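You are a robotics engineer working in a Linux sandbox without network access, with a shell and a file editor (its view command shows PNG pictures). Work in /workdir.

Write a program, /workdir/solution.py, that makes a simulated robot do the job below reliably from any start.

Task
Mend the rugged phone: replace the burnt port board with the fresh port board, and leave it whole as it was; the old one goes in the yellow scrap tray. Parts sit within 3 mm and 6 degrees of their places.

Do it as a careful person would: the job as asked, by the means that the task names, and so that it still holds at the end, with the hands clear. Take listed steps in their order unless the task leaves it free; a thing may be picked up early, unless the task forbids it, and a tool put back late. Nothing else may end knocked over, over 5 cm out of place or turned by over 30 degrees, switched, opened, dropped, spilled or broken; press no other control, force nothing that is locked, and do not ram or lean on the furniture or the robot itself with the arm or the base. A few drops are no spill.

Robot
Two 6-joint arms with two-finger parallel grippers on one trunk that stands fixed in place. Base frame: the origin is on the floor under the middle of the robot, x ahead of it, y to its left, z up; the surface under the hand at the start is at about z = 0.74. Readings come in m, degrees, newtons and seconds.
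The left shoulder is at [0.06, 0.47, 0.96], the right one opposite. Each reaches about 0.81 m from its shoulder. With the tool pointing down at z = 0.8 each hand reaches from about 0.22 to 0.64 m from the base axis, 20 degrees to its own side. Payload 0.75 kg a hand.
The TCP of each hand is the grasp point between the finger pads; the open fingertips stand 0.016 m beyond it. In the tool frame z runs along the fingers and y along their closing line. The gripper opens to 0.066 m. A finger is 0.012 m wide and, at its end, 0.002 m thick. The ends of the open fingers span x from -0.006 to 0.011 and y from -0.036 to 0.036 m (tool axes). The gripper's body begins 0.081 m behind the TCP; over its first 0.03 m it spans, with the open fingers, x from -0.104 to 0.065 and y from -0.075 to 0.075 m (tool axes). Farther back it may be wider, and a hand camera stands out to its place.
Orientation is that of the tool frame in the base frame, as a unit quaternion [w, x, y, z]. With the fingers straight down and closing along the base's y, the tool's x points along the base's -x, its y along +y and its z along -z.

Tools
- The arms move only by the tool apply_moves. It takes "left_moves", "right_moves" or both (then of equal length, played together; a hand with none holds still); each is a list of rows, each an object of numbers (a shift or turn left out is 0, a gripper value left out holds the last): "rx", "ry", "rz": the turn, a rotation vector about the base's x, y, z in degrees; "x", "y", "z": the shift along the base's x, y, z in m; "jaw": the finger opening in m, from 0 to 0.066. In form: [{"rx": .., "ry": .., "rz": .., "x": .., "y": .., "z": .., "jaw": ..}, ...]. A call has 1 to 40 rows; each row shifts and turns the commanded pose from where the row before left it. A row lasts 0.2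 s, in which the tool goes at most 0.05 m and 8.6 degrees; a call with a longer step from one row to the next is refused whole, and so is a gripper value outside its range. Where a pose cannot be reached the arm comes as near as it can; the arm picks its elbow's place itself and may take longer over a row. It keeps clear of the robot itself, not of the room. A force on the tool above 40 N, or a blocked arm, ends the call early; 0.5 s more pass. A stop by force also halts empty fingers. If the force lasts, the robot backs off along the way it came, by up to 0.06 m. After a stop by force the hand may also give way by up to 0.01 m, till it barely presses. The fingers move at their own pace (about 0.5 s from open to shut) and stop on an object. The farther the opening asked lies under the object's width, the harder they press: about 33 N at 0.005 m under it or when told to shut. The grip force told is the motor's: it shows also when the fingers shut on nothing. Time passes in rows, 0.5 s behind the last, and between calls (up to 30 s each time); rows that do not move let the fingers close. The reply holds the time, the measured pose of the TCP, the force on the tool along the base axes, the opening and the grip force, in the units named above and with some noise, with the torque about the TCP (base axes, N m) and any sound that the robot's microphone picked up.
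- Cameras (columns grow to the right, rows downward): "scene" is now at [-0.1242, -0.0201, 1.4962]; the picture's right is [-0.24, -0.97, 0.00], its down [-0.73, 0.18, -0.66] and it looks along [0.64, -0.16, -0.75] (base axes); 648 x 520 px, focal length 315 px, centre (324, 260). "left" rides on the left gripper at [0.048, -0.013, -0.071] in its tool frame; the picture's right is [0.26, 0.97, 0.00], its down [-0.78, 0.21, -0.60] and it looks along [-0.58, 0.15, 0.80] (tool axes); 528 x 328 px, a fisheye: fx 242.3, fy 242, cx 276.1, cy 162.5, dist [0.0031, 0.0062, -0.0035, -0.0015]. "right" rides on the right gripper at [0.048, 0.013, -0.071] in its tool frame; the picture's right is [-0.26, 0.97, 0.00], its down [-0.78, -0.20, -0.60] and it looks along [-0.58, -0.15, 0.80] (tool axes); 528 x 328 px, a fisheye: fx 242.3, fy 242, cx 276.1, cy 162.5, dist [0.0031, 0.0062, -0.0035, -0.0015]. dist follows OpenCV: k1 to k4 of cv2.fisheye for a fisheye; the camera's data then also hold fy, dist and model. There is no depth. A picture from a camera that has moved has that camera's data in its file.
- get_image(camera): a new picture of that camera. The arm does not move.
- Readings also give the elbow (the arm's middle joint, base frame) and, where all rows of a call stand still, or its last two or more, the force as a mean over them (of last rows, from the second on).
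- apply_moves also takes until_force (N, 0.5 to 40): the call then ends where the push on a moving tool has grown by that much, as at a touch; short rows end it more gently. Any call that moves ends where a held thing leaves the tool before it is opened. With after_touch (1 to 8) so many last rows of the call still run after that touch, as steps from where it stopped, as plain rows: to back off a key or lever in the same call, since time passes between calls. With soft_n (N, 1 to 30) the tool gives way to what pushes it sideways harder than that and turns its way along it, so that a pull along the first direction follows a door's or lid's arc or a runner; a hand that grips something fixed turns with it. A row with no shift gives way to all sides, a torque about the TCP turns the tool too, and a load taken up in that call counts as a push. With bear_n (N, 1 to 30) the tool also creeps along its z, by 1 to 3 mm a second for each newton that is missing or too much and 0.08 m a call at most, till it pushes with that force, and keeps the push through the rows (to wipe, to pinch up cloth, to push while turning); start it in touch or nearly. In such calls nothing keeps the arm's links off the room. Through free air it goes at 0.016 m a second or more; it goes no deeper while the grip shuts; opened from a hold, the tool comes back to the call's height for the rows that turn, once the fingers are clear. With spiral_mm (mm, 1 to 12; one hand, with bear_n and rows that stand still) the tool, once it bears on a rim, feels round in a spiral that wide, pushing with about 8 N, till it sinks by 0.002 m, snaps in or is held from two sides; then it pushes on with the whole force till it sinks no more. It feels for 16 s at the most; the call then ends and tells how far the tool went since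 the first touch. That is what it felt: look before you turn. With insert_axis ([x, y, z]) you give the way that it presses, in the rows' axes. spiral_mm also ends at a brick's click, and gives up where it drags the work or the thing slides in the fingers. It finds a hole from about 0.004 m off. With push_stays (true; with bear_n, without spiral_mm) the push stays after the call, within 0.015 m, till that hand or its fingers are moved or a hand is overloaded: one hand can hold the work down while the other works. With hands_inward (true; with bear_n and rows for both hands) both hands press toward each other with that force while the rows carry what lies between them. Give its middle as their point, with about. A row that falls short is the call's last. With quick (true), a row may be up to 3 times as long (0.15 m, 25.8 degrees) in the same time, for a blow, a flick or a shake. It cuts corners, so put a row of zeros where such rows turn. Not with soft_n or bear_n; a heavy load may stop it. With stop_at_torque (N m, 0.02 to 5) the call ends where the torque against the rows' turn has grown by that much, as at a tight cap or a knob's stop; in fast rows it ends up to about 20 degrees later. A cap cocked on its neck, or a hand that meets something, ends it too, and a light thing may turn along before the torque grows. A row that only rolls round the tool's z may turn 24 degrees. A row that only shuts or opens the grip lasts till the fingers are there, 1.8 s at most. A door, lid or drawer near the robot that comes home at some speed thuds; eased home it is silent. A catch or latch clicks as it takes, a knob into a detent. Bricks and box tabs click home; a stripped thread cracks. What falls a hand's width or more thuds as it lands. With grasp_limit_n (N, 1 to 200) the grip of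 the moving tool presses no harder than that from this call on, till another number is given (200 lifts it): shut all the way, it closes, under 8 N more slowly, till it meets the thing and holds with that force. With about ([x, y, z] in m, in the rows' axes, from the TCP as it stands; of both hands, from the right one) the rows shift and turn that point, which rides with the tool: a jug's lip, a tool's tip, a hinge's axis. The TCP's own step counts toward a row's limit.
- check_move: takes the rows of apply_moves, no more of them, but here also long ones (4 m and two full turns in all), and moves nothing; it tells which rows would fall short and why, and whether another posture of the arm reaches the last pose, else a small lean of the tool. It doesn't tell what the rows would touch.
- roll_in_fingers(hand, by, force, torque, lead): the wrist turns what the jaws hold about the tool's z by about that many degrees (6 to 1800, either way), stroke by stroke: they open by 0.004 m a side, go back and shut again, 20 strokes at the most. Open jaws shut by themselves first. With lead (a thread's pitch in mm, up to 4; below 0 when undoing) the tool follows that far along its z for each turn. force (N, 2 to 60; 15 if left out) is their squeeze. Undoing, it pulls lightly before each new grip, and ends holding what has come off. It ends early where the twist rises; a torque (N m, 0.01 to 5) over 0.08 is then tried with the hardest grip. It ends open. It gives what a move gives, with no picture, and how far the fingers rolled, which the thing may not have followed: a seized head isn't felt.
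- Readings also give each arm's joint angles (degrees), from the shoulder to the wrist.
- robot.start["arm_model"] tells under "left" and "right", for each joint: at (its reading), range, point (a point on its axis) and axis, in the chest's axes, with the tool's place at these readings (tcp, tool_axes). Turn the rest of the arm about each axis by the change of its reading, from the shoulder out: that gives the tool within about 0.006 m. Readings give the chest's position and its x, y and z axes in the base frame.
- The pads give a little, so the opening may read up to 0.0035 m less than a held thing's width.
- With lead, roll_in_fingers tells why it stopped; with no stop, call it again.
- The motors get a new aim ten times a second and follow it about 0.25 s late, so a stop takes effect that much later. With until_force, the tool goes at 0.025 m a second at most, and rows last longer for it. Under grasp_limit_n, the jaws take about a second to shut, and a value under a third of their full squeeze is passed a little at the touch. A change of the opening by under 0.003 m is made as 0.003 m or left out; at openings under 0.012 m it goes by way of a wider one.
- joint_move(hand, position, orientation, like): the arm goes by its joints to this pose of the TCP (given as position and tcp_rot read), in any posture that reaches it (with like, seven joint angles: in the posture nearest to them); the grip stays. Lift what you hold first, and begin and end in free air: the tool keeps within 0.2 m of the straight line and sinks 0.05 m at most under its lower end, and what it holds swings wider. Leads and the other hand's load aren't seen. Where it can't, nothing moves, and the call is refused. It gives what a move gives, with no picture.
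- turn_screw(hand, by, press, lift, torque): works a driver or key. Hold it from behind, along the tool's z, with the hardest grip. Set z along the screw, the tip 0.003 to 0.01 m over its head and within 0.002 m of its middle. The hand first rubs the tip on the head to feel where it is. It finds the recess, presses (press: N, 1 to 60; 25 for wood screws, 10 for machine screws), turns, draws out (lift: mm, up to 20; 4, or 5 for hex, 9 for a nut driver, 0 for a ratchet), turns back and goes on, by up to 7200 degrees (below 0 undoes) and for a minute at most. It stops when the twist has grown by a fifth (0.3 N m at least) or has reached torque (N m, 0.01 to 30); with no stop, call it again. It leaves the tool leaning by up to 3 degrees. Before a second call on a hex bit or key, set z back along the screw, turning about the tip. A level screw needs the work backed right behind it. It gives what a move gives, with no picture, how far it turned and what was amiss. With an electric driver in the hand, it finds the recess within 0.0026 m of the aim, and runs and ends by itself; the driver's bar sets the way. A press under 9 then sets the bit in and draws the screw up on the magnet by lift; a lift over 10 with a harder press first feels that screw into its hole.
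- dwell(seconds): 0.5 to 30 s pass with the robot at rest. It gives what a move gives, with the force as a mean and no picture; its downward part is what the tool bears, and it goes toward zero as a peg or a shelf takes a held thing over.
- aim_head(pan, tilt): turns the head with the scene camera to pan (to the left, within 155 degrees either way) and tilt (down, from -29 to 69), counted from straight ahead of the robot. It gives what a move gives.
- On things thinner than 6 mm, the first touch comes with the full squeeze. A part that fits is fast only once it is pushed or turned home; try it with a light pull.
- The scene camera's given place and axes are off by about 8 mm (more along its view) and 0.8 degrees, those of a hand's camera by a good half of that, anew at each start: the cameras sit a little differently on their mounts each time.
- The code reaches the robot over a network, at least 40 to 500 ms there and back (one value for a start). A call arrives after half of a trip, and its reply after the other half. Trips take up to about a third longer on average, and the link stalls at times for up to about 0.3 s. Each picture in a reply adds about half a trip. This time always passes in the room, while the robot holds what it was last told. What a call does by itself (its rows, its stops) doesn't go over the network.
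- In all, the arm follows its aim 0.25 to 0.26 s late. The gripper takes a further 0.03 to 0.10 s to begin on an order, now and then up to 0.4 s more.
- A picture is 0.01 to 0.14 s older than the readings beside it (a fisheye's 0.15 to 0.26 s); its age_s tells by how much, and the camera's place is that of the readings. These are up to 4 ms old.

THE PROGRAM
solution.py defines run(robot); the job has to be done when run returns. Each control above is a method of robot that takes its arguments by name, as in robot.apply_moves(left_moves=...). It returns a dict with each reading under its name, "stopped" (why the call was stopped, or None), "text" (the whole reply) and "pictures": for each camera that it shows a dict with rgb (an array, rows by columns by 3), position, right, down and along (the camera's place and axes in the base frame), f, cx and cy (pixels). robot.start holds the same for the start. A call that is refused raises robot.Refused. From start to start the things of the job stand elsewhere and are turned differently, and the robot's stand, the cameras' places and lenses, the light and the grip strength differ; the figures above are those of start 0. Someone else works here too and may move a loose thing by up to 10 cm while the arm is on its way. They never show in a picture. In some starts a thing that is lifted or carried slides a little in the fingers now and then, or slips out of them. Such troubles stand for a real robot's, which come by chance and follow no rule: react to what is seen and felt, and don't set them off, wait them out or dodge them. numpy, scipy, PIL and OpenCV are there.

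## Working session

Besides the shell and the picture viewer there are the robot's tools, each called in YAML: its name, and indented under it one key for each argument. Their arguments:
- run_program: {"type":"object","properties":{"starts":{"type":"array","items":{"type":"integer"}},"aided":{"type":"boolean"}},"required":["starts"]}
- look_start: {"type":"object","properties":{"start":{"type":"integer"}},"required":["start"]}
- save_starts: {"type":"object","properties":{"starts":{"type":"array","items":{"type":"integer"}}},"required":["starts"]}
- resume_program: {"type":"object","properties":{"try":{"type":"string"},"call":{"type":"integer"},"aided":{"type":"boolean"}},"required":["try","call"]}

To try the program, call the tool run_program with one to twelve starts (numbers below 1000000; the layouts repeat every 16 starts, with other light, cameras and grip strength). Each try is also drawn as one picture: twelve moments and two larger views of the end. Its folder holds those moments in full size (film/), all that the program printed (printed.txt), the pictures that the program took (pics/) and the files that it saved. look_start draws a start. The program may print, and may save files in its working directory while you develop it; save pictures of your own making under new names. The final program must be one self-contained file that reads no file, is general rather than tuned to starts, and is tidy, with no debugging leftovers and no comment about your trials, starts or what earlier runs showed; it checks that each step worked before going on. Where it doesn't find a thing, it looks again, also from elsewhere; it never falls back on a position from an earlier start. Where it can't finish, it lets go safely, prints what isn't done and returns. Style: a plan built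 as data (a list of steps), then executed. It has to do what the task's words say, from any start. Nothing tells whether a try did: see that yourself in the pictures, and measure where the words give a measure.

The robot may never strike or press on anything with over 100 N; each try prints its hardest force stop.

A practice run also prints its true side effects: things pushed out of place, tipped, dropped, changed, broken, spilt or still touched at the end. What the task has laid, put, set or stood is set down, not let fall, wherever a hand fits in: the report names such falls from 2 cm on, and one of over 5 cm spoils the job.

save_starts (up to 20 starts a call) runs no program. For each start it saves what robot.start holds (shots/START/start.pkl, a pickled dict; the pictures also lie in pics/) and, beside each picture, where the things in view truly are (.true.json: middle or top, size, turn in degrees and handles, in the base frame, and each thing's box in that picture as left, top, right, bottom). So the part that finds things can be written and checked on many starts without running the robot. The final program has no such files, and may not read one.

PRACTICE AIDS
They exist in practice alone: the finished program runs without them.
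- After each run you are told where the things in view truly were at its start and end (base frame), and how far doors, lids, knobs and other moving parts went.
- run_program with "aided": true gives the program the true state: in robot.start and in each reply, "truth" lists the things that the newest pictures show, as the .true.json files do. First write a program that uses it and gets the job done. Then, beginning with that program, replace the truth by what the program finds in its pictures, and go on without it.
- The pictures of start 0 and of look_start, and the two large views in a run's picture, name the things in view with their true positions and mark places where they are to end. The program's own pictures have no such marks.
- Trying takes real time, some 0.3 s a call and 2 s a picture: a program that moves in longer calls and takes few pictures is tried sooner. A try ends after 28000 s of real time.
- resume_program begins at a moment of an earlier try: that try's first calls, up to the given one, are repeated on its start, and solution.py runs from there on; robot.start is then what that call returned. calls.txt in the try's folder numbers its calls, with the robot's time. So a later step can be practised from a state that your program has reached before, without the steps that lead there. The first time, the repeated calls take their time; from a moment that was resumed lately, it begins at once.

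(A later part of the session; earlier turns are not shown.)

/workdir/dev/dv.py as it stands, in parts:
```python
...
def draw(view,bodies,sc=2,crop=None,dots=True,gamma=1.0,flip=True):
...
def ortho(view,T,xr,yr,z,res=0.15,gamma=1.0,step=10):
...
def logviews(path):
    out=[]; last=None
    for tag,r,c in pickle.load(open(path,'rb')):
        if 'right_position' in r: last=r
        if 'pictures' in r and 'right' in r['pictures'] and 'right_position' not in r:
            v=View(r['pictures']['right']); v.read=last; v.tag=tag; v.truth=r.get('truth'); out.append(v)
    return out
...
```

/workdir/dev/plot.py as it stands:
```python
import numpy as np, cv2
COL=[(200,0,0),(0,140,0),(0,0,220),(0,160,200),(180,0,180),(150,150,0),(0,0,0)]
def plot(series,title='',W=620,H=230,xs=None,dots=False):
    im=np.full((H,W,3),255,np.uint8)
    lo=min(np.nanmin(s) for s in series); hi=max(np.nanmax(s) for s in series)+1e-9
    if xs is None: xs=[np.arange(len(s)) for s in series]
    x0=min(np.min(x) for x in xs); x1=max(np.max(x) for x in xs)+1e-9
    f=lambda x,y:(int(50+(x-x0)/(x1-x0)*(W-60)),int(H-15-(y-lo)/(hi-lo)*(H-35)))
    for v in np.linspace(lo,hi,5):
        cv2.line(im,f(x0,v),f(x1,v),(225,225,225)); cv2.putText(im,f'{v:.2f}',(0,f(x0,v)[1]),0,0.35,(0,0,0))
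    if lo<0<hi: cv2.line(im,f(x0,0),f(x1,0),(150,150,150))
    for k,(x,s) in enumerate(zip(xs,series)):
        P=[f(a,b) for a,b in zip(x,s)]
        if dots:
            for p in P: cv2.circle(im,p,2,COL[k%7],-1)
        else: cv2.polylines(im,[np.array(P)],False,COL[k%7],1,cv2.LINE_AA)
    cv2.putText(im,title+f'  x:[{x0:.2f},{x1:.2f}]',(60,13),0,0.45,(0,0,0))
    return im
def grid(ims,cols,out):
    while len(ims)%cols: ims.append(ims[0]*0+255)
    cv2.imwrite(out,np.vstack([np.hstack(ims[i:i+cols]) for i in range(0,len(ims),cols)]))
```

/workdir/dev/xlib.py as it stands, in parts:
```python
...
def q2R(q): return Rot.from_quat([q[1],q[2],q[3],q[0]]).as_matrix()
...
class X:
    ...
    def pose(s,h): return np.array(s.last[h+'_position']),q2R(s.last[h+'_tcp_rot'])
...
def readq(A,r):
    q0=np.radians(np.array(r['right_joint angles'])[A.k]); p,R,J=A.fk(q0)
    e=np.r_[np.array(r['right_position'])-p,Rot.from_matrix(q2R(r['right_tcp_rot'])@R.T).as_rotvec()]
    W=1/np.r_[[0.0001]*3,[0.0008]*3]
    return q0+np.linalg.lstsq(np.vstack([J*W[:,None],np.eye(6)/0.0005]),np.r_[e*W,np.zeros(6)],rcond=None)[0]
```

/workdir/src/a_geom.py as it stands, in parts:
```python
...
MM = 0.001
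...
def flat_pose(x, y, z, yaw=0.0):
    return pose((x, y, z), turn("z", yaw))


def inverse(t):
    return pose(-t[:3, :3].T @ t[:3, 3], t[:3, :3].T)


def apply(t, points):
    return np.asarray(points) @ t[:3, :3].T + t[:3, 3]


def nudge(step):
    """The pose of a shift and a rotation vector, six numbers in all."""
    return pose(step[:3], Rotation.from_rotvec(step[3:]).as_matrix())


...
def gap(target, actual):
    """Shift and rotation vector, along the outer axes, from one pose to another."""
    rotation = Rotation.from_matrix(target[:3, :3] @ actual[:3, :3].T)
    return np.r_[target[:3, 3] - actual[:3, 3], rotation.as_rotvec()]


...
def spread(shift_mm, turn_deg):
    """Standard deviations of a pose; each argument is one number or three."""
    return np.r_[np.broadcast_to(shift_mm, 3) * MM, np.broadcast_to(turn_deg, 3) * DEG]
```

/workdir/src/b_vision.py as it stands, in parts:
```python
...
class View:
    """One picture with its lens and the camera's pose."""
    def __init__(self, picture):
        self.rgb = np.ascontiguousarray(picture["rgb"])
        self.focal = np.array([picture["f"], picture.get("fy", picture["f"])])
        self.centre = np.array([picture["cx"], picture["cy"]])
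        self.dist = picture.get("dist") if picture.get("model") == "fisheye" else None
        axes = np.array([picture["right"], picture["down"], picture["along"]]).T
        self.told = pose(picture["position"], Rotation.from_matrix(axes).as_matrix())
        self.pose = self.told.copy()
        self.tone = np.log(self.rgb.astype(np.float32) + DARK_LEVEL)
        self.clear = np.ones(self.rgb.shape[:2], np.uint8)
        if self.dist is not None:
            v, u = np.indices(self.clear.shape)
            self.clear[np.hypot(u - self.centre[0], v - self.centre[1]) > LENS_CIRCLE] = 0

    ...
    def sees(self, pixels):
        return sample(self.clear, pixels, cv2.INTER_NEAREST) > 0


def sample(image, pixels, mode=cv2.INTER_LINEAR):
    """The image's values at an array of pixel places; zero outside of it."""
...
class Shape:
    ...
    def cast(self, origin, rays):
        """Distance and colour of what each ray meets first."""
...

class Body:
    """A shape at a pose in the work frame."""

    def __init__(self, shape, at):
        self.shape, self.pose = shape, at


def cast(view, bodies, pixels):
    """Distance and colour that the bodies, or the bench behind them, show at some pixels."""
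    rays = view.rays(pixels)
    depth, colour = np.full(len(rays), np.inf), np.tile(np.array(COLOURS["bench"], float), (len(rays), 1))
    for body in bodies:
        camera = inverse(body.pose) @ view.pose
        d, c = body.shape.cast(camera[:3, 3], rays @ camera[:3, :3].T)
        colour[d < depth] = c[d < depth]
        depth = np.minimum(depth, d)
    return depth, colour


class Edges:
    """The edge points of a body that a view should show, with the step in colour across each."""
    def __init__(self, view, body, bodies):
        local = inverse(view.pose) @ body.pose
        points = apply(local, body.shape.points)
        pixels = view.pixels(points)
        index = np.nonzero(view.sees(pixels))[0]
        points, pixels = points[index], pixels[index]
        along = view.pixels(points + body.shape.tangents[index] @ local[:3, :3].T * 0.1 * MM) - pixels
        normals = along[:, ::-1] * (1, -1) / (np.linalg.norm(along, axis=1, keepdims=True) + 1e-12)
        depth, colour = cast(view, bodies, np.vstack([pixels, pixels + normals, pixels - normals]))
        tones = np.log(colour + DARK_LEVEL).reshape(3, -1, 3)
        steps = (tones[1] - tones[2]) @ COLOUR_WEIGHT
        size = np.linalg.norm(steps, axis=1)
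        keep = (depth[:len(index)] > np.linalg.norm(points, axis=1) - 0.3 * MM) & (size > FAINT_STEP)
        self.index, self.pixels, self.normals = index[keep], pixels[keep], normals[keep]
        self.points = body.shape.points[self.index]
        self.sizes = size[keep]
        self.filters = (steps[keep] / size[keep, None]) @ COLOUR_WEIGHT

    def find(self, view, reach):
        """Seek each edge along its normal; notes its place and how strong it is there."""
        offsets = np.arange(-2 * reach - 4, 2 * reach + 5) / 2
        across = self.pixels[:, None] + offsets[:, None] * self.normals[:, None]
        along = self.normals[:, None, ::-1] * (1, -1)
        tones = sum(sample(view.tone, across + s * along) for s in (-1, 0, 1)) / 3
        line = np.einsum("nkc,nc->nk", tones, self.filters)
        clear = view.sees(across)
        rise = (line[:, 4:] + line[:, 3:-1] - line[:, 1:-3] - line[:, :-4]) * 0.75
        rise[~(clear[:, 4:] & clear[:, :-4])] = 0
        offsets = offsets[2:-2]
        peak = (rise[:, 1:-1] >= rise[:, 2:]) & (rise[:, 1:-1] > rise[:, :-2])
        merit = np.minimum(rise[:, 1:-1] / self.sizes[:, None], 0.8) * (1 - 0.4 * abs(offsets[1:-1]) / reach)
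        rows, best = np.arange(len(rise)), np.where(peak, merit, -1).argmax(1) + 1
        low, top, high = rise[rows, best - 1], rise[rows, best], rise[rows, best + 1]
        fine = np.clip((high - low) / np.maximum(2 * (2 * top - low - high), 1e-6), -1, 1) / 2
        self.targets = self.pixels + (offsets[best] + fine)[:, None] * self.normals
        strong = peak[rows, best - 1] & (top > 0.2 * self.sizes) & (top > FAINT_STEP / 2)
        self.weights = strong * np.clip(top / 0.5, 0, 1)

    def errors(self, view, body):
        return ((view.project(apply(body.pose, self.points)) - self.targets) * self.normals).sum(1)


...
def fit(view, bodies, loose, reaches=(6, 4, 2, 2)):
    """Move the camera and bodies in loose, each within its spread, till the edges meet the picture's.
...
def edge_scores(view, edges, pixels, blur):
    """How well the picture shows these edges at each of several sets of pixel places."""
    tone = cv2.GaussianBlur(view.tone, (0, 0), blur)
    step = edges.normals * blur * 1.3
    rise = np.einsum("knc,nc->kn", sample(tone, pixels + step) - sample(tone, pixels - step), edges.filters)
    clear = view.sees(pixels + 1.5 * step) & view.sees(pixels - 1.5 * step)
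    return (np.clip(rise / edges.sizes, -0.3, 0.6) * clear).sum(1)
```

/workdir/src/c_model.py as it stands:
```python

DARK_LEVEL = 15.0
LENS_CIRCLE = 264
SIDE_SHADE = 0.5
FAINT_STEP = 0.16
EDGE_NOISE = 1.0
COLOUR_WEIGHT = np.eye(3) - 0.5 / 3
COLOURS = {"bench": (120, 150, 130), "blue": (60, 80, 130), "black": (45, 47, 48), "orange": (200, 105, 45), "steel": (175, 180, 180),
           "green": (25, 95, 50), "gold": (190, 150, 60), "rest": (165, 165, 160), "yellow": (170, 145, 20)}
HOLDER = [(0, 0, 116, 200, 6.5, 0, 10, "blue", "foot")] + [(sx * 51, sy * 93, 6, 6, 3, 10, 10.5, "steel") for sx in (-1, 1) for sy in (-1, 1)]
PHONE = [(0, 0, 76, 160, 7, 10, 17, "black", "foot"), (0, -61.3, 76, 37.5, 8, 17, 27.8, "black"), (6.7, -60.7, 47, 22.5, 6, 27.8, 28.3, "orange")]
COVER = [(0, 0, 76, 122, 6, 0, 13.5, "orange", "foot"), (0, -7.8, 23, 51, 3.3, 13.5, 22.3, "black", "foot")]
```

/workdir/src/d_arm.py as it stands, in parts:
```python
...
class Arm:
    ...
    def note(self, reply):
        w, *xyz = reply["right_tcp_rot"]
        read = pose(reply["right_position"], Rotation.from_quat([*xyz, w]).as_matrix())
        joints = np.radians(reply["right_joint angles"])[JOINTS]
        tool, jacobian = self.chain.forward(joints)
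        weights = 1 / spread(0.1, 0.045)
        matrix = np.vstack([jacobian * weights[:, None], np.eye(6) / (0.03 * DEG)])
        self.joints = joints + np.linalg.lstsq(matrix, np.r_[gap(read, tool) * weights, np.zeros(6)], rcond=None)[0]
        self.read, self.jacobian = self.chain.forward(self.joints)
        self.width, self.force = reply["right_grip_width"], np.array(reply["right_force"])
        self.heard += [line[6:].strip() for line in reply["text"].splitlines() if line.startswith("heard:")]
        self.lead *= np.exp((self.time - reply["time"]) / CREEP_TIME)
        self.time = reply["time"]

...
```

```bash
cd /workdir; python3 - <<'E'
import re
s=open('src/b_vision.py').read()
s=s.replace('''class Body:
    """A shape at a pose''','''class Fingers:
    """The fingers at some opening, in the hand's frame, whose origin lies between their tips."""

    def __init__(self, width):
        self.sides = [np.array([1, side, 1]) * MM for side in (-1, 1)]
        self.half = np.array([0, width / 2 / MM, 0])
        points, tangents = [], []
        for side in self.sides:
            for start, end, count in FINGER_EDGES:
                points.append((np.linspace(start, end, count) + self.half) * side)
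                tangents.append(np.tile(np.subtract(start, end) * side * side[1], (count, 1)))
        self.points, tangents = np.vstack(points), np.vstack(tangents)
        self.tangents = tangents / np.linalg.norm(tangents, axis=1, keepdims=True)

    def hide(self, view, mount):
        """Blank out what the fingers cover in a view."""
        cuts = np.array(FINGER_CUTS, float)
        cuts = np.vstack([np.linspace(cuts[0], cuts[1], 6)[:-1], cuts[1:]])
        rings = np.stack([cuts[:, [x, y, 0]] for x in (1, 2) for y in (3, 4)], 1)
        covered = np.zeros_like(view.clear)
        for side in self.sides:
            pixels = view.pixels(apply(inverse(mount), (rings + self.half) * side))
            for pair in np.concatenate([pixels[1:], pixels[:-1]], 1):
                cv2.fillConvexPoly(covered, cv2.convexHull(pair.round().astype(np.int32)), 1)
        view.clear[cv2.dilate(covered, np.ones((3, 3), np.uint8)) > 0] = 0


class Body:
    """A shape at a pose''')
s=s.replace('''        depth, colour = cast(view, bodies, np.vstack([pixels, pixels + normals, pixels - normals]))
        tones''','''        depth, colour = cast(view, bodies, np.vstack([pixels, pixels + normals, pixels - normals]))
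        if isinstance(body.shape, Fingers):
            colour[2 * len(index):] = COLOURS["black"]
        tones''')
s=s.replace('''    for body in bodies:
        camera = inverse(body.pose) @ view.pose
        d, c =''','''    for body in (body for body in bodies if isinstance(body.shape, Shape)):
        camera = inverse(body.pose) @ view.pose
        d, c =''')
open('src/b_vision.py','w').write(s)
m=open('src/c_model.py').read()
m+='''
FINGER_EDGES = [((-5.8, 0.13, -2.1), (-29.6, 6.7, -66), 30), ((3.5, 0, 0), (-3.5, -0.08, 0), 8),
                ((11.65, 17.78, -36), (5.0, 2.17, -1.44), 24)]
FINGER_CUTS = [(0, -5, 5, 0, 1.6), (-55, -25.5, 15.4, 5.5, 26.3), (-62, -28, 23, 6.2, 26), (-66, -30, 24.7, 6.6, 26),
               (-71, -31.5, 24, 7, 26), (-76, -32, 20, 7.5, 26), (-92, -32, 20, 8, 26)]
MOUNT = nudge(np.array([48.0, 12.8, -86.5, -25.68, -33.36, 100.83]) * spread(1, 1))
'''
open('src/c_model.py','w').write(m)
E
cat > /tmp/cal.py <<'E'
exec(open('/workdir/dev/dv.py').read())
def calibrate(view,width):
    fingers=Body(Fingers(width),np.eye(4)); view.pose=MOUNT.copy()
    edges=Edges(view,fingers,[])
    grid=np.stack(np.meshgrid(*[np.arange(-10,10.1,1.0)]*2,np.arange(-10,10.1,2.0)),-1).reshape(-1,1,3)*MM
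    sc=edge_scores(view,edges,view.pixels(apply(inverse(MOUNT),edges.points)-grid),2.0)
    view.pose=MOUNT@pose(grid[sc.argmax(),0])
    return fit(view,[fingers],{view:spread(3,0.5)},(5,3,2))[fingers]
ST=[pickle.load(open(f'/workdir/shots/{s}/start.pkl','rb')) for s in range(16)]
ims=[];A=[]
for s in ST:
    v=View(s['pictures']['right']); t=time.time(); q=calibrate(v,s['right_grip_width']); A.append(gap(v.pose,MOUNT)/spread(1,1)); print(q,A[-1],time.time()-t)
    im=draw(v,[Body(Fingers(0.066),np.eye(4))],1,gamma=0.5); Fingers(0.066).hide(v,v.pose); im[v.clear[::-1,::-1]==0,2]=160; ims.append(im)
print(np.mean(A,0),np.std(A,0))
V=logviews('/workdir/runs/008_start0/log.pkl')[:5]
for v in V:
    w=v.read['right_grip_width']
    if w>0: q=calibrate(v,w); M=v.pose; print(q,gap(v.pose,MOUNT)/spread(1,1))
    im=draw(v,[],1,gamma=0.5); Fingers(w).hide(v,M); im[v.clear[::-1,::-1]==0,2]=160; ims.append(im)
cv2.imwrite('/workdir/pics/s1.png',np.vstack([np.hstack(ims[i:i+3]) for i in (0,3,6,15,18)]))
E
python3 /tmp/cal.py
```

```text
(np.float64(0.9919354838709677), 124) [-2.334  0.487 -1.985  0.096  0.033 -0.29 ] 0.11703705787658691
(np.float64(0.9672131147540983), 122) [-5.803 -3.736  4.471  0.114  0.636  0.108] 0.09094691276550293
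(np.float64(0.9836065573770492), 122) [-5.811 -0.916  5.822  0.456  0.223  0.497] 0.09030032157897949
(np.float64(0.9754098360655737), 122) [-6.905 -3.282  6.637  0.025  0.311  0.009] 0.08958816528320312
(np.float64(0.975609756097561), 123) [-3.37  -2.297  1.168 -0.406  0.221  0.165] 0.1163778305053711
(np.float64(0.9918032786885246), 122) [-10.251  -1.917   8.525   0.224  -0.14   -0.045] 0.08492088317871094
(np.float64(0.9758064516129032), 124) [-4.075  0.01  -2.734 -0.404 -0.051  0.414] 0.08524417877197266
(np.float64(0.9919354838709677), 124) [-6.251 -4.03   1.491  0.222  0.231 -0.002] 0.0948340892791748
(np.float64(0.8760330578512396), 121) [-6.194 -4.326  7.295  0.09   0.56   0.255] 0.09034895896911621
(np.float64(0.9919354838709677), 124) [ 0.492 -1.412 -1.107  0.121  0.351 -0.114] 0.09508514404296875
(np.float64(1.0), 124) [-5.029 -2.871 -0.888  0.14   0.462  0.385] 0.09051275253295898
(np.float64(0.9262295081967213), 122) [-4.375 -0.604  6.416  0.065 -0.072  0.457] 0.10242056846618652
(np.float64(0.9322033898305084), 118) [-7.146  0.131 11.788 -0.197  0.485  0.   ] 0.08616375923156738
(np.float64(0.9752066115702479), 121) [-6.905 -0.096  7.597 -0.143  0.048  0.321] 0.09227490425109863
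(np.float64(0.9758064516129032), 124) [-4.772 -1.778  0.199  0.536  0.045 -0.308] 0.09171748161315918
(np.float64(0.9596774193548387), 124) [-5.663 -3.217  0.218  0.066 -0.076  0.184] 0.09398984909057617
[-5.274 -1.866  3.432  0.063  0.204  0.127] [2.294 1.544 4.26  0.249 0.238 0.244]
(np.float64(0.8387096774193549), 124) [-2.312  0.47  -2.037  0.082  0.02  -0.268]
(np.float64(0.8709677419354839), 124) [-2.32   0.46  -1.981  0.068  0.014 -0.251]
(np.float64(0.9032258064516129), 124) [-2.327  0.517 -1.964  0.083  0.012 -0.197]
(np.float64(0.9193548387096774), 124) [-2.272  0.68  -2.149  0.108  0.012 -0.074]
```

View /workdir/pics/s1.png

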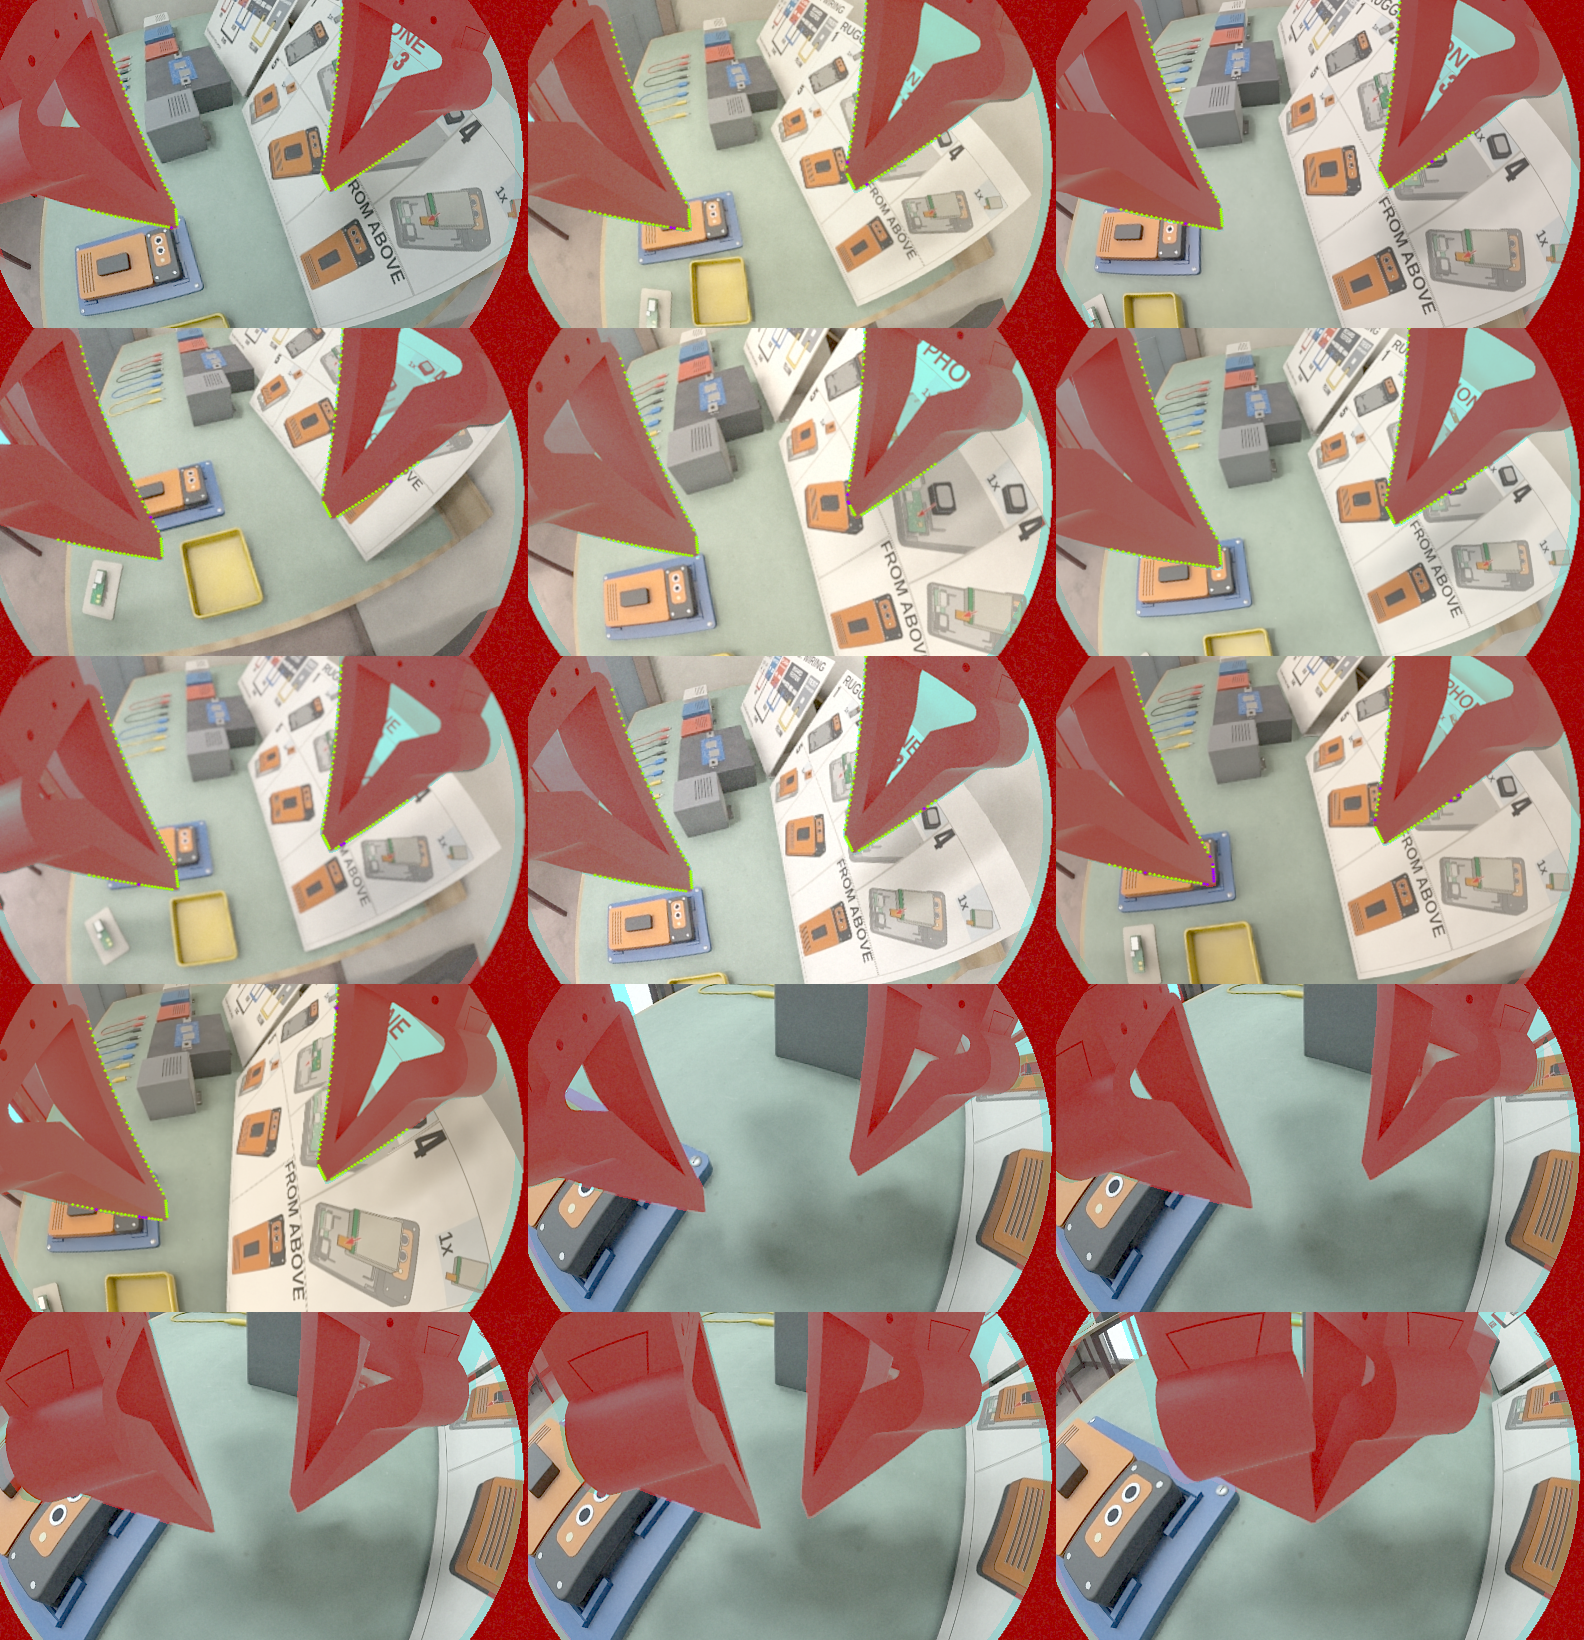

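```bash
cd /workdir; sed -i 's/MOUNT = nudge(np.array(\[48.0, 12.8, -86.5, -25.68, -33.36, 100.83\])/MOUNT = nudge(np.array([42.7, 11.0, -83.0, -25.68, -33.36, 100.83])/' src/c_model.py
cat > /tmp/cal2.py <<'E'
exec(open('/tmp/cal.py').read().split('ST=')[0])
from xlib import q2R
ST=[pickle.load(open(f'/workdir/shots/{s}/start.pkl','rb')) for s in range(16)]
for s in ST:
    v=View(s['pictures']['right']); q=calibrate(v,0.066); b=Body(Fingers(0.066),np.eye(4)); e=Edges(v,b,[]); e.find(v,2); P0=v.pose.copy(); f0=v.focal.copy()
    def res(x):
        v.pose=P0@nudge(x[:6]*spread(1,1)); v.focal=f0*(1+x[6]/100); return e.errors(v,b)*e.weights
    r=least_squares(res,np.zeros(7),loss='cauchy',f_scale=0.3)
    told=inverse(pose(s['right_position'],q2R(s['right_tcp_rot'])))@v.told
    print((told[:3,3]/MM).round(1),(P0[:3,3]/MM).round(1),'df%',r.x[6].round(2),np.median(abs(r.fun)).round(2),s['pictures']['right']['f'],s['pictures']['scene']['f'])
E
python3 /tmp/cal2.py
cat > /tmp/o.py <<'E'
exec(open('/workdir/dev/dv.py').read())
V=logviews('/workdir/runs/010_start0/log.pkl'); P=pickle.load(open('/tmp/poses10.pkl','rb')); print(len(V),type(P),len(P)); print(P[0] if isinstance(P,list) else P.keys())
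print(V[-1].truth)
E
python3 /tmp/o.py
```

```text
[ 48.   13.1 -70.5] [ 45.7  13.3 -88.5] df% 1.15 0.08 242.3 315.1
[ 47.9  12.8 -70.2] [ 42.2   9.1 -82. ] df% -0.57 0.1 242.3 242.9
[ 47.8  13.  -70.3] [ 42.2  11.9 -80.7] df% 0.54 0.07 242.3 269.4
[ 48.   12.8 -70.3] [ 41.    9.5 -79.8] df% -1.94 0.09 242.3 270.6
[ 47.9  12.7 -70.7] [ 44.6  10.5 -85.3] df% -0.54 0.12 242.3 323.4
[ 48.1  12.8 -70.1] [ 37.8  10.9 -77.9] df% -0.42 0.08 242.3 312.1
[ 48.   12.9 -70.5] [ 43.9  12.8 -89.2] df% -4.41 0.15 242.3 300.6
[ 48.3  12.6 -70.1] [ 41.8   8.8 -85. ] df% -0.36 0.07 242.3 300.2
[ 47.6  12.6 -70.2] [ 41.7   8.5 -79.1] df% -0.59 0.07 242.3 287.6
[ 47.9  13.  -70.4] [ 48.6  11.4 -87.8] df% -1.38 0.11 242.3 275.6
[ 48.   12.6 -70.3] [ 42.9   9.9 -87.3] df% -0.65 0.08 242.3 255.5
[ 48.2  12.7 -70.2] [ 43.6  12.2 -80. ] df% 0.58 0.06 242.3 255.4
[ 47.8  12.9 -70.2] [ 40.9  12.9 -74.7] df% -1.23 0.09 242.3 333.8
[ 48.3  12.8 -70.3] [ 41.   12.7 -78.8] df% -0.53 0.1 242.3 324.0
[ 47.8  12.9 -70.4] [ 43.2  11.  -86.3] df% -3.31 0.11 242.3 328.1
[ 48.1  12.9 -70.4] [ 42.4   9.6 -86.4] df% -1.1 0.05 242.3 279.5
12 <class 'list'> 12
[[ 0.242  0.771  0.589  0.401]
 [ 0.968 -0.155 -0.196 -0.096]
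 [-0.06   0.618 -0.784  0.894]
 [ 0.     0.     0.     1.   ]]
[{'name': 'fresh port board', 'centre': [0.36, -0.071, 0.756], 'size': [0.056, 0.02, 0.008], 'yaw': -150.0, 'tilt': 0, 'foot_top_z': [0.752, 0.76]}, {'name': 'speaker module', 'centre': [0.484, -0.073, 0.762], 'size': [0.022, 0.02, 0.008], 'yaw': -180.0, 'tilt': 0, 'foot_top_z': [0.758, 0.766]}, {'name': 'large battery', 'centre': [0.5, -0.117, 0.762], 'size': [0.048, 0.1, 0.011], 'yaw': 180.0, 'tilt': 0, 'foot_top_z': [0.757, 0.768]}, {'name': 'orange back cover', 'centre': [0.537, -0.307, 0.751], 'size': [0.076, 0.122, 0.022], 'yaw': 92.0, 'tilt': 0, 'foot_top_z': [0.74, 0.762]}, {'name': 'burnt port board', 'centre': [0.5, -0.073, 0.761], 'size': [0.056, 0.02, 0.008], 'yaw': -180.0, 'tilt': 0, 'foot_top_z': [0.757, 0.765]}, {'name': 'yellow scrap tray', 'top': [0.35, -0.205, 0.744], 'size': [0.1, 0.08], 'yaw': -180.0}, {'name': 'rugged phone', 'centre': [0.5, -0.135, 0.759], 'size': [0.076, 0.16, 0.019], 'yaw': -180.0, 'tilt': 0, 'foot_top_z': [0.75, 0.769]}, {'name': 'board rest', 'centre': [0.36, -0.071, 0.746], 'size': [0.09, 0.06, 0.012], 'yaw': -150.0, 'tilt': 0, 'foot_top_z': [0.74, 0.752]}, {'name': 'yellow scrap tray', 'centre': [0.35, -0.205, 0.752], 'size': [0.11, 0.09, 0.025], 'yaw': -180.0, 'tilt': 0, 'foot_top_z': [0.74, 0.765]}, {'name': 'yellow plug', 'centre': [0.822, -0.133, 0.745], 'size': [0.011, 0.011, 0.052], 'yaw': -180.0, 'tilt': 90, 'foot_top_z': [0.74, 0.751]}, {'name': 'yellow lead', 'centre': [0.85, -0.042, 0.743], 'corners': [[0.826, 0.001, 0.742], [0.822, -0.109, 0.745], [0.878, -0.109, 0.745], [0.871, 0.005, 0.742]], 'top_z': 0.746}, {'name': 'leaflet', 'centre': [0.529, -0.468, 0.873], 'size': [0.42, 0.193, 0.265], 'yaw': 174.0, 'tilt': 0, 'foot_top_z': [0.74, 1.005]}, {'name':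 'yellow plug', 'centre': [0.878, -0.133, 0.745], 'size': [0.011, 0.011, 0.052], 'yaw': 180.0, 'tilt': 90, 'foot_top_z': [0.74, 0.751]}]
```

```bash
cd /workdir; cat > /tmp/cal3.py <<'E'
exec(open('/tmp/cal.py').read().split('ST=')[0])
ST=[pickle.load(open(f'/workdir/shots/{s}/start.pkl','rb')) for s in range(16)]
for k,s in enumerate(ST):
    v=View(s['pictures']['right']); q=calibrate(v,0.066); b=Body(Fingers(0.066),np.eye(4)); e=Edges(v,b,[])
    o=np.arange(-4,4.1,0.5); pr=sample(v.rgb.astype(np.float32),e.pixels[:,None]+o[:,None]*e.normals[:,None]).mean(-1)
    g=(pr[:,-1]>pr[:,0]*2.5); p=np.median((pr[g]-pr[g][:,:1])/(pr[g][:,-1:]-pr[g][:,:1]),0)
    print(k,g.sum(),(p*100).round().astype(int),np.median(pr[g][:,0]).round(),np.median(pr[g][:,-1]).round(),'half at',np.interp(0.5,p,o).round(2), 'noise', np.std(pr[g][:,0]-pr[g][:,2]).round(1))
E
python3 /tmp/cal3.py
```

```text
0 106 [  0   0   0  -1  -2  -4  -2  11  39  73  95 105 104 102 101 100 100] 24.0 124.0 half at 0.16 noise 1.3
1 104 [  0   0   0  -1  -2  -2   2  15  37  61  85  98 101 101 101 100 100] 36.0 157.0 half at 0.27 noise 1.6
2 102 [  0   0   0  -1  -2  -3   1  13  38  69  91 103 104 103 101 100 100] 29.0 140.0 half at 0.2 noise 1.6
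3 106 [  0   0   0   0  -2  -2   3  16  36  63  84  98 101 102 101 101 100] 29.0 137.0 half at 0.26 noise 1.7
4 100 [  0   0   0   0  -1  -1   3  17  37  62  84  96 101 101 101 100 100] 45.0 161.0 half at 0.26 noise 2.1
5 91 [  0   0   0   0  -1  -1   3  16  40  68  89 101 103 102 101 101 100] 38.0 152.0 half at 0.18 noise 1.5
6 111 [  0   0   0   0   0   2   8  19  35  52  68  82  91  96  99 100 100] 34.0 163.0 half at 0.45 noise 1.4
7 109 [  0   0   0  -1  -2  -3   0  13  39  70  93 102 103 102 101 100 100] 45.0 168.0 half at 0.17 noise 2.1
8 91 [  0   0   0   0  -1  -2   3  16  38  64  86  99 102 101 101 100 100] 30.0 124.0 half at 0.23 noise 1.1
9 110 [  0   0   0  -1  -1  -2   3  15  36  62  84  97 102 102 102 101 100] 26.0 146.0 half at 0.27 noise 0.7
10 105 [  0   0   0   0  -1  -1   3  16  39  66  89 100 103 102 101 101 100] 23.0 91.0 half at 0.21 noise 1.9
11 89 [  0   0   0  -1  -2  -2   2  15  38  64  89 100 103 102 101 100 100] 32.0 137.0 half at 0.23 noise 1.4
12 91 [  0   0   0   0  -1  -2   1  14  39  69  90 102 103 101 101 100 100] 24.0 119.0 half at 0.19 noise 1.5
13 110 [  0   0   0   0  -1  -1   4  16  37  62  84  97 102 102 101 101 100] 39.0 164.0 half at 0.27 noise 1.7
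14 112 [  0   0   0   0  -1   1   7  19  36  56  74  88  96 100 101 101 100] 36.0 162.0 half at 0.35 noise 1.8
15 79 [  0   0   0  -1  -2  -2   1  14  40  69  90 101 103 102 101 100 100] 28.0 129.0 half at 0.18 noise 1.8
```

```bash
cd /workdir; python3 - <<'E'
s=open('src/b_vision.py').read()
a=s.index("        tones = sum(sample(view.tone, across"); b=s.index("    def errors(self, view, body):")
s=s[:a]+'''        colours = sum(sample(view.colour, across + s * along) for s in (-1, 0, 1)) / 3 + 1e-3
        steps = (colours[:, 4:] + colours[:, 3:-1] - colours[:, 1:-3] - colours[:, :-4]) * 0.75
        clear, offsets, colours = view.sees(across), offsets[2:-2], colours[:, 2:-2]
        steps[~(clear[:, 4:] & clear[:, :-4])] = 0
        rise = np.einsum("nkc,nc->nk", steps / np.maximum(colours, DARK_LEVEL), self.filters)
        peak = (rise[:, 1:-1] >= rise[:, 2:]) & (rise[:, 1:-1] > rise[:, :-2])
        merit = np.minimum(rise[:, 1:-1] / self.sizes[:, None], 0.8) * (1 - 0.4 * abs(offsets[1:-1]) / reach)
        rows, best = np.arange(len(rise)), np.where(peak, merit, -1).argmax(1) + 1
        strength = rise[rows, best] * peak[rows, best - 1]
        self.weights = (strength > np.maximum(0.2 * self.sizes, FAINT_STEP / 2)) * np.clip(strength / 0.5, 0, 1)
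        plain = np.einsum("nkc,nc->nk", steps, self.filters / np.maximum(colours[rows, best], DARK_LEVEL))
        near = abs(np.arange(len(offsets)) - best[:, None]) <= 2
        best = np.where(near, plain, -np.inf)[:, 1:-1].argmax(1) + 1
        low, top, high = plain[rows, best - 1], plain[rows, best], plain[rows, best + 1]
        fine = np.clip((high - low) / np.maximum(2 * (2 * top - low - high), 1e-6), -1, 1) / 2
        self.targets = self.pixels + (offsets[best] + fine)[:, None] * self.normals

'''+s[b:]
s=s.replace("        self.tone = np.log(self.rgb.astype(np.float32) + DARK_LEVEL)\n","        self.colour = self.rgb.astype(np.float32) + DARK_LEVEL\n")
s=s.replace("cv2.GaussianBlur(view.tone, (0, 0), blur)","np.log(cv2.GaussianBlur(view.colour, (0, 0), blur))")
open('src/b_vision.py','w').write(s)
E
python3 /tmp/fing2.py; python3 /tmp/cal2.py | awk '{print}' | cut -c1-80
cat > /tmp/o.py <<'E'
exec(open('/workdir/dev/dv.py').read())
V=logviews('/workdir/runs/010_start0/log.pkl'); P=pickle.load(open('/tmp/poses10.pkl','rb'))
for v,p in zip(V,P): v.pose=p
T=flat_pose(0.5,-0.135,0.74)
ims=[ortho(V[i],T,(-48,48),(-48,88),17,0.18,0.5) for i in (6,7,8,9,10,11)]
cv2.imwrite('/workdir/pics/s1.png',np.vstack([np.hstack(ims[:3]),np.hstack(ims[3:])]))
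E
python3 /tmp/o.py
```

```text
[ 45.6969  13.013  -88.7428  -0.0348   0.0021  -0.3286   4.8653  -0.2995  -0.5711 -27.898    5.8246   4.7403   1.3619  11.7258  17.4679   0.0335] 0.11230238072118237
[ 45.759   13.0854 -88.5785   0.016    0.0007  -0.3385   5.0122  -0.1546  -0.0752 -31.047    7.0471   4.768    1.5774  11.7065  17.7479  -0.0358] 0.09187153308938158
[ 45.7646  13.0165 -88.5796  -0.0157   0.0003  -0.3596   5.0188  -0.1541  -0.0574 -31.03     7.0372   4.7644   1.5894  11.7227  17.7127  -0.0386] 0.08551339857254792
[ 45.7659  13.0125 -88.5834  -0.0171   0.0004  -0.3619   5.0188  -0.1534  -0.0575 -31.0288   7.0382   4.7646   1.5864  11.7176  17.7241  -0.0382] 0.08333403101018953
[ 45.766   13.008  -88.5841  -0.0188   0.0004  -0.364    5.0189  -0.1539  -0.0578 -31.028    7.0372   4.7646   1.5833  11.7142  17.7327  -0.0383] 0.08463359327139117
[0.0879 0.0884 0.1569 0.0447 0.04   0.0333 0.0438 0.0263 0.1449 0.2078 0.0605 0.0701 0.158  0.0796 0.1647 0.0402]
[ 48.   13.1 -70.5] [ 45.7  13.3 -88.8] df% 1.71 0.08 242.3 315.1
[ 47.9  12.8 -70.2] [ 42.3   9.  -82.6] df% 0.7 0.06 242.3 242.9
[ 47.8  13.  -70.3] [ 42.3  11.9 -81.1] df% 2.07 0.09 242.3 269.4
[ 48.   12.8 -70.3] [ 41.1   9.5 -80.2] df% 0.86 0.08 242.3 270.6
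[ 47.9  12.7 -70.7] [ 44.7  10.6 -85.8] df% 0.61 0.08 242.3 323.4
[ 48.1  12.8 -70.1] [ 37.9  10.8 -78.4] df% 0.8 0.07 242.3 312.1
[ 48.   12.9 -70.5] [ 44.1  12.7 -90.3] df% -2.27 0.11 242.3 300.6
[ 48.3  12.6 -70.1] [ 41.8   8.7 -85.4] df% 0.76 0.08 242.3 300.2
[ 47.6  12.6 -70.2] [ 41.8   8.4 -79.5] df% 0.96 0.06 242.3 287.6
[ 47.9  13.  -70.4] [ 48.7  11.3 -88.5] df% -0.39 0.08 242.3 275.6
[ 48.   12.6 -70.3] [ 43.    9.8 -87.7] df% 1.11 0.08 242.3 255.5
[ 48.2  12.7 -70.2] [ 43.7  12.  -80.4] df% 1.52 0.05 242.3 255.4
[ 47.8  12.9 -70.2] [ 40.9  12.9 -75.1] df% 0.28 0.07 242.3 333.8
[ 48.3  12.8 -70.3] [ 41.2  12.7 -79.2] df% 0.66 0.07 242.3 324.0
[ 47.8  12.9 -70.4] [ 43.4  10.9 -87.2] df% -1.2 0.09 242.3 328.1
[ 48.1  12.9 -70.4] [ 42.6   9.5 -86.8] df% 0.14 0.05 242.3 279.5
```

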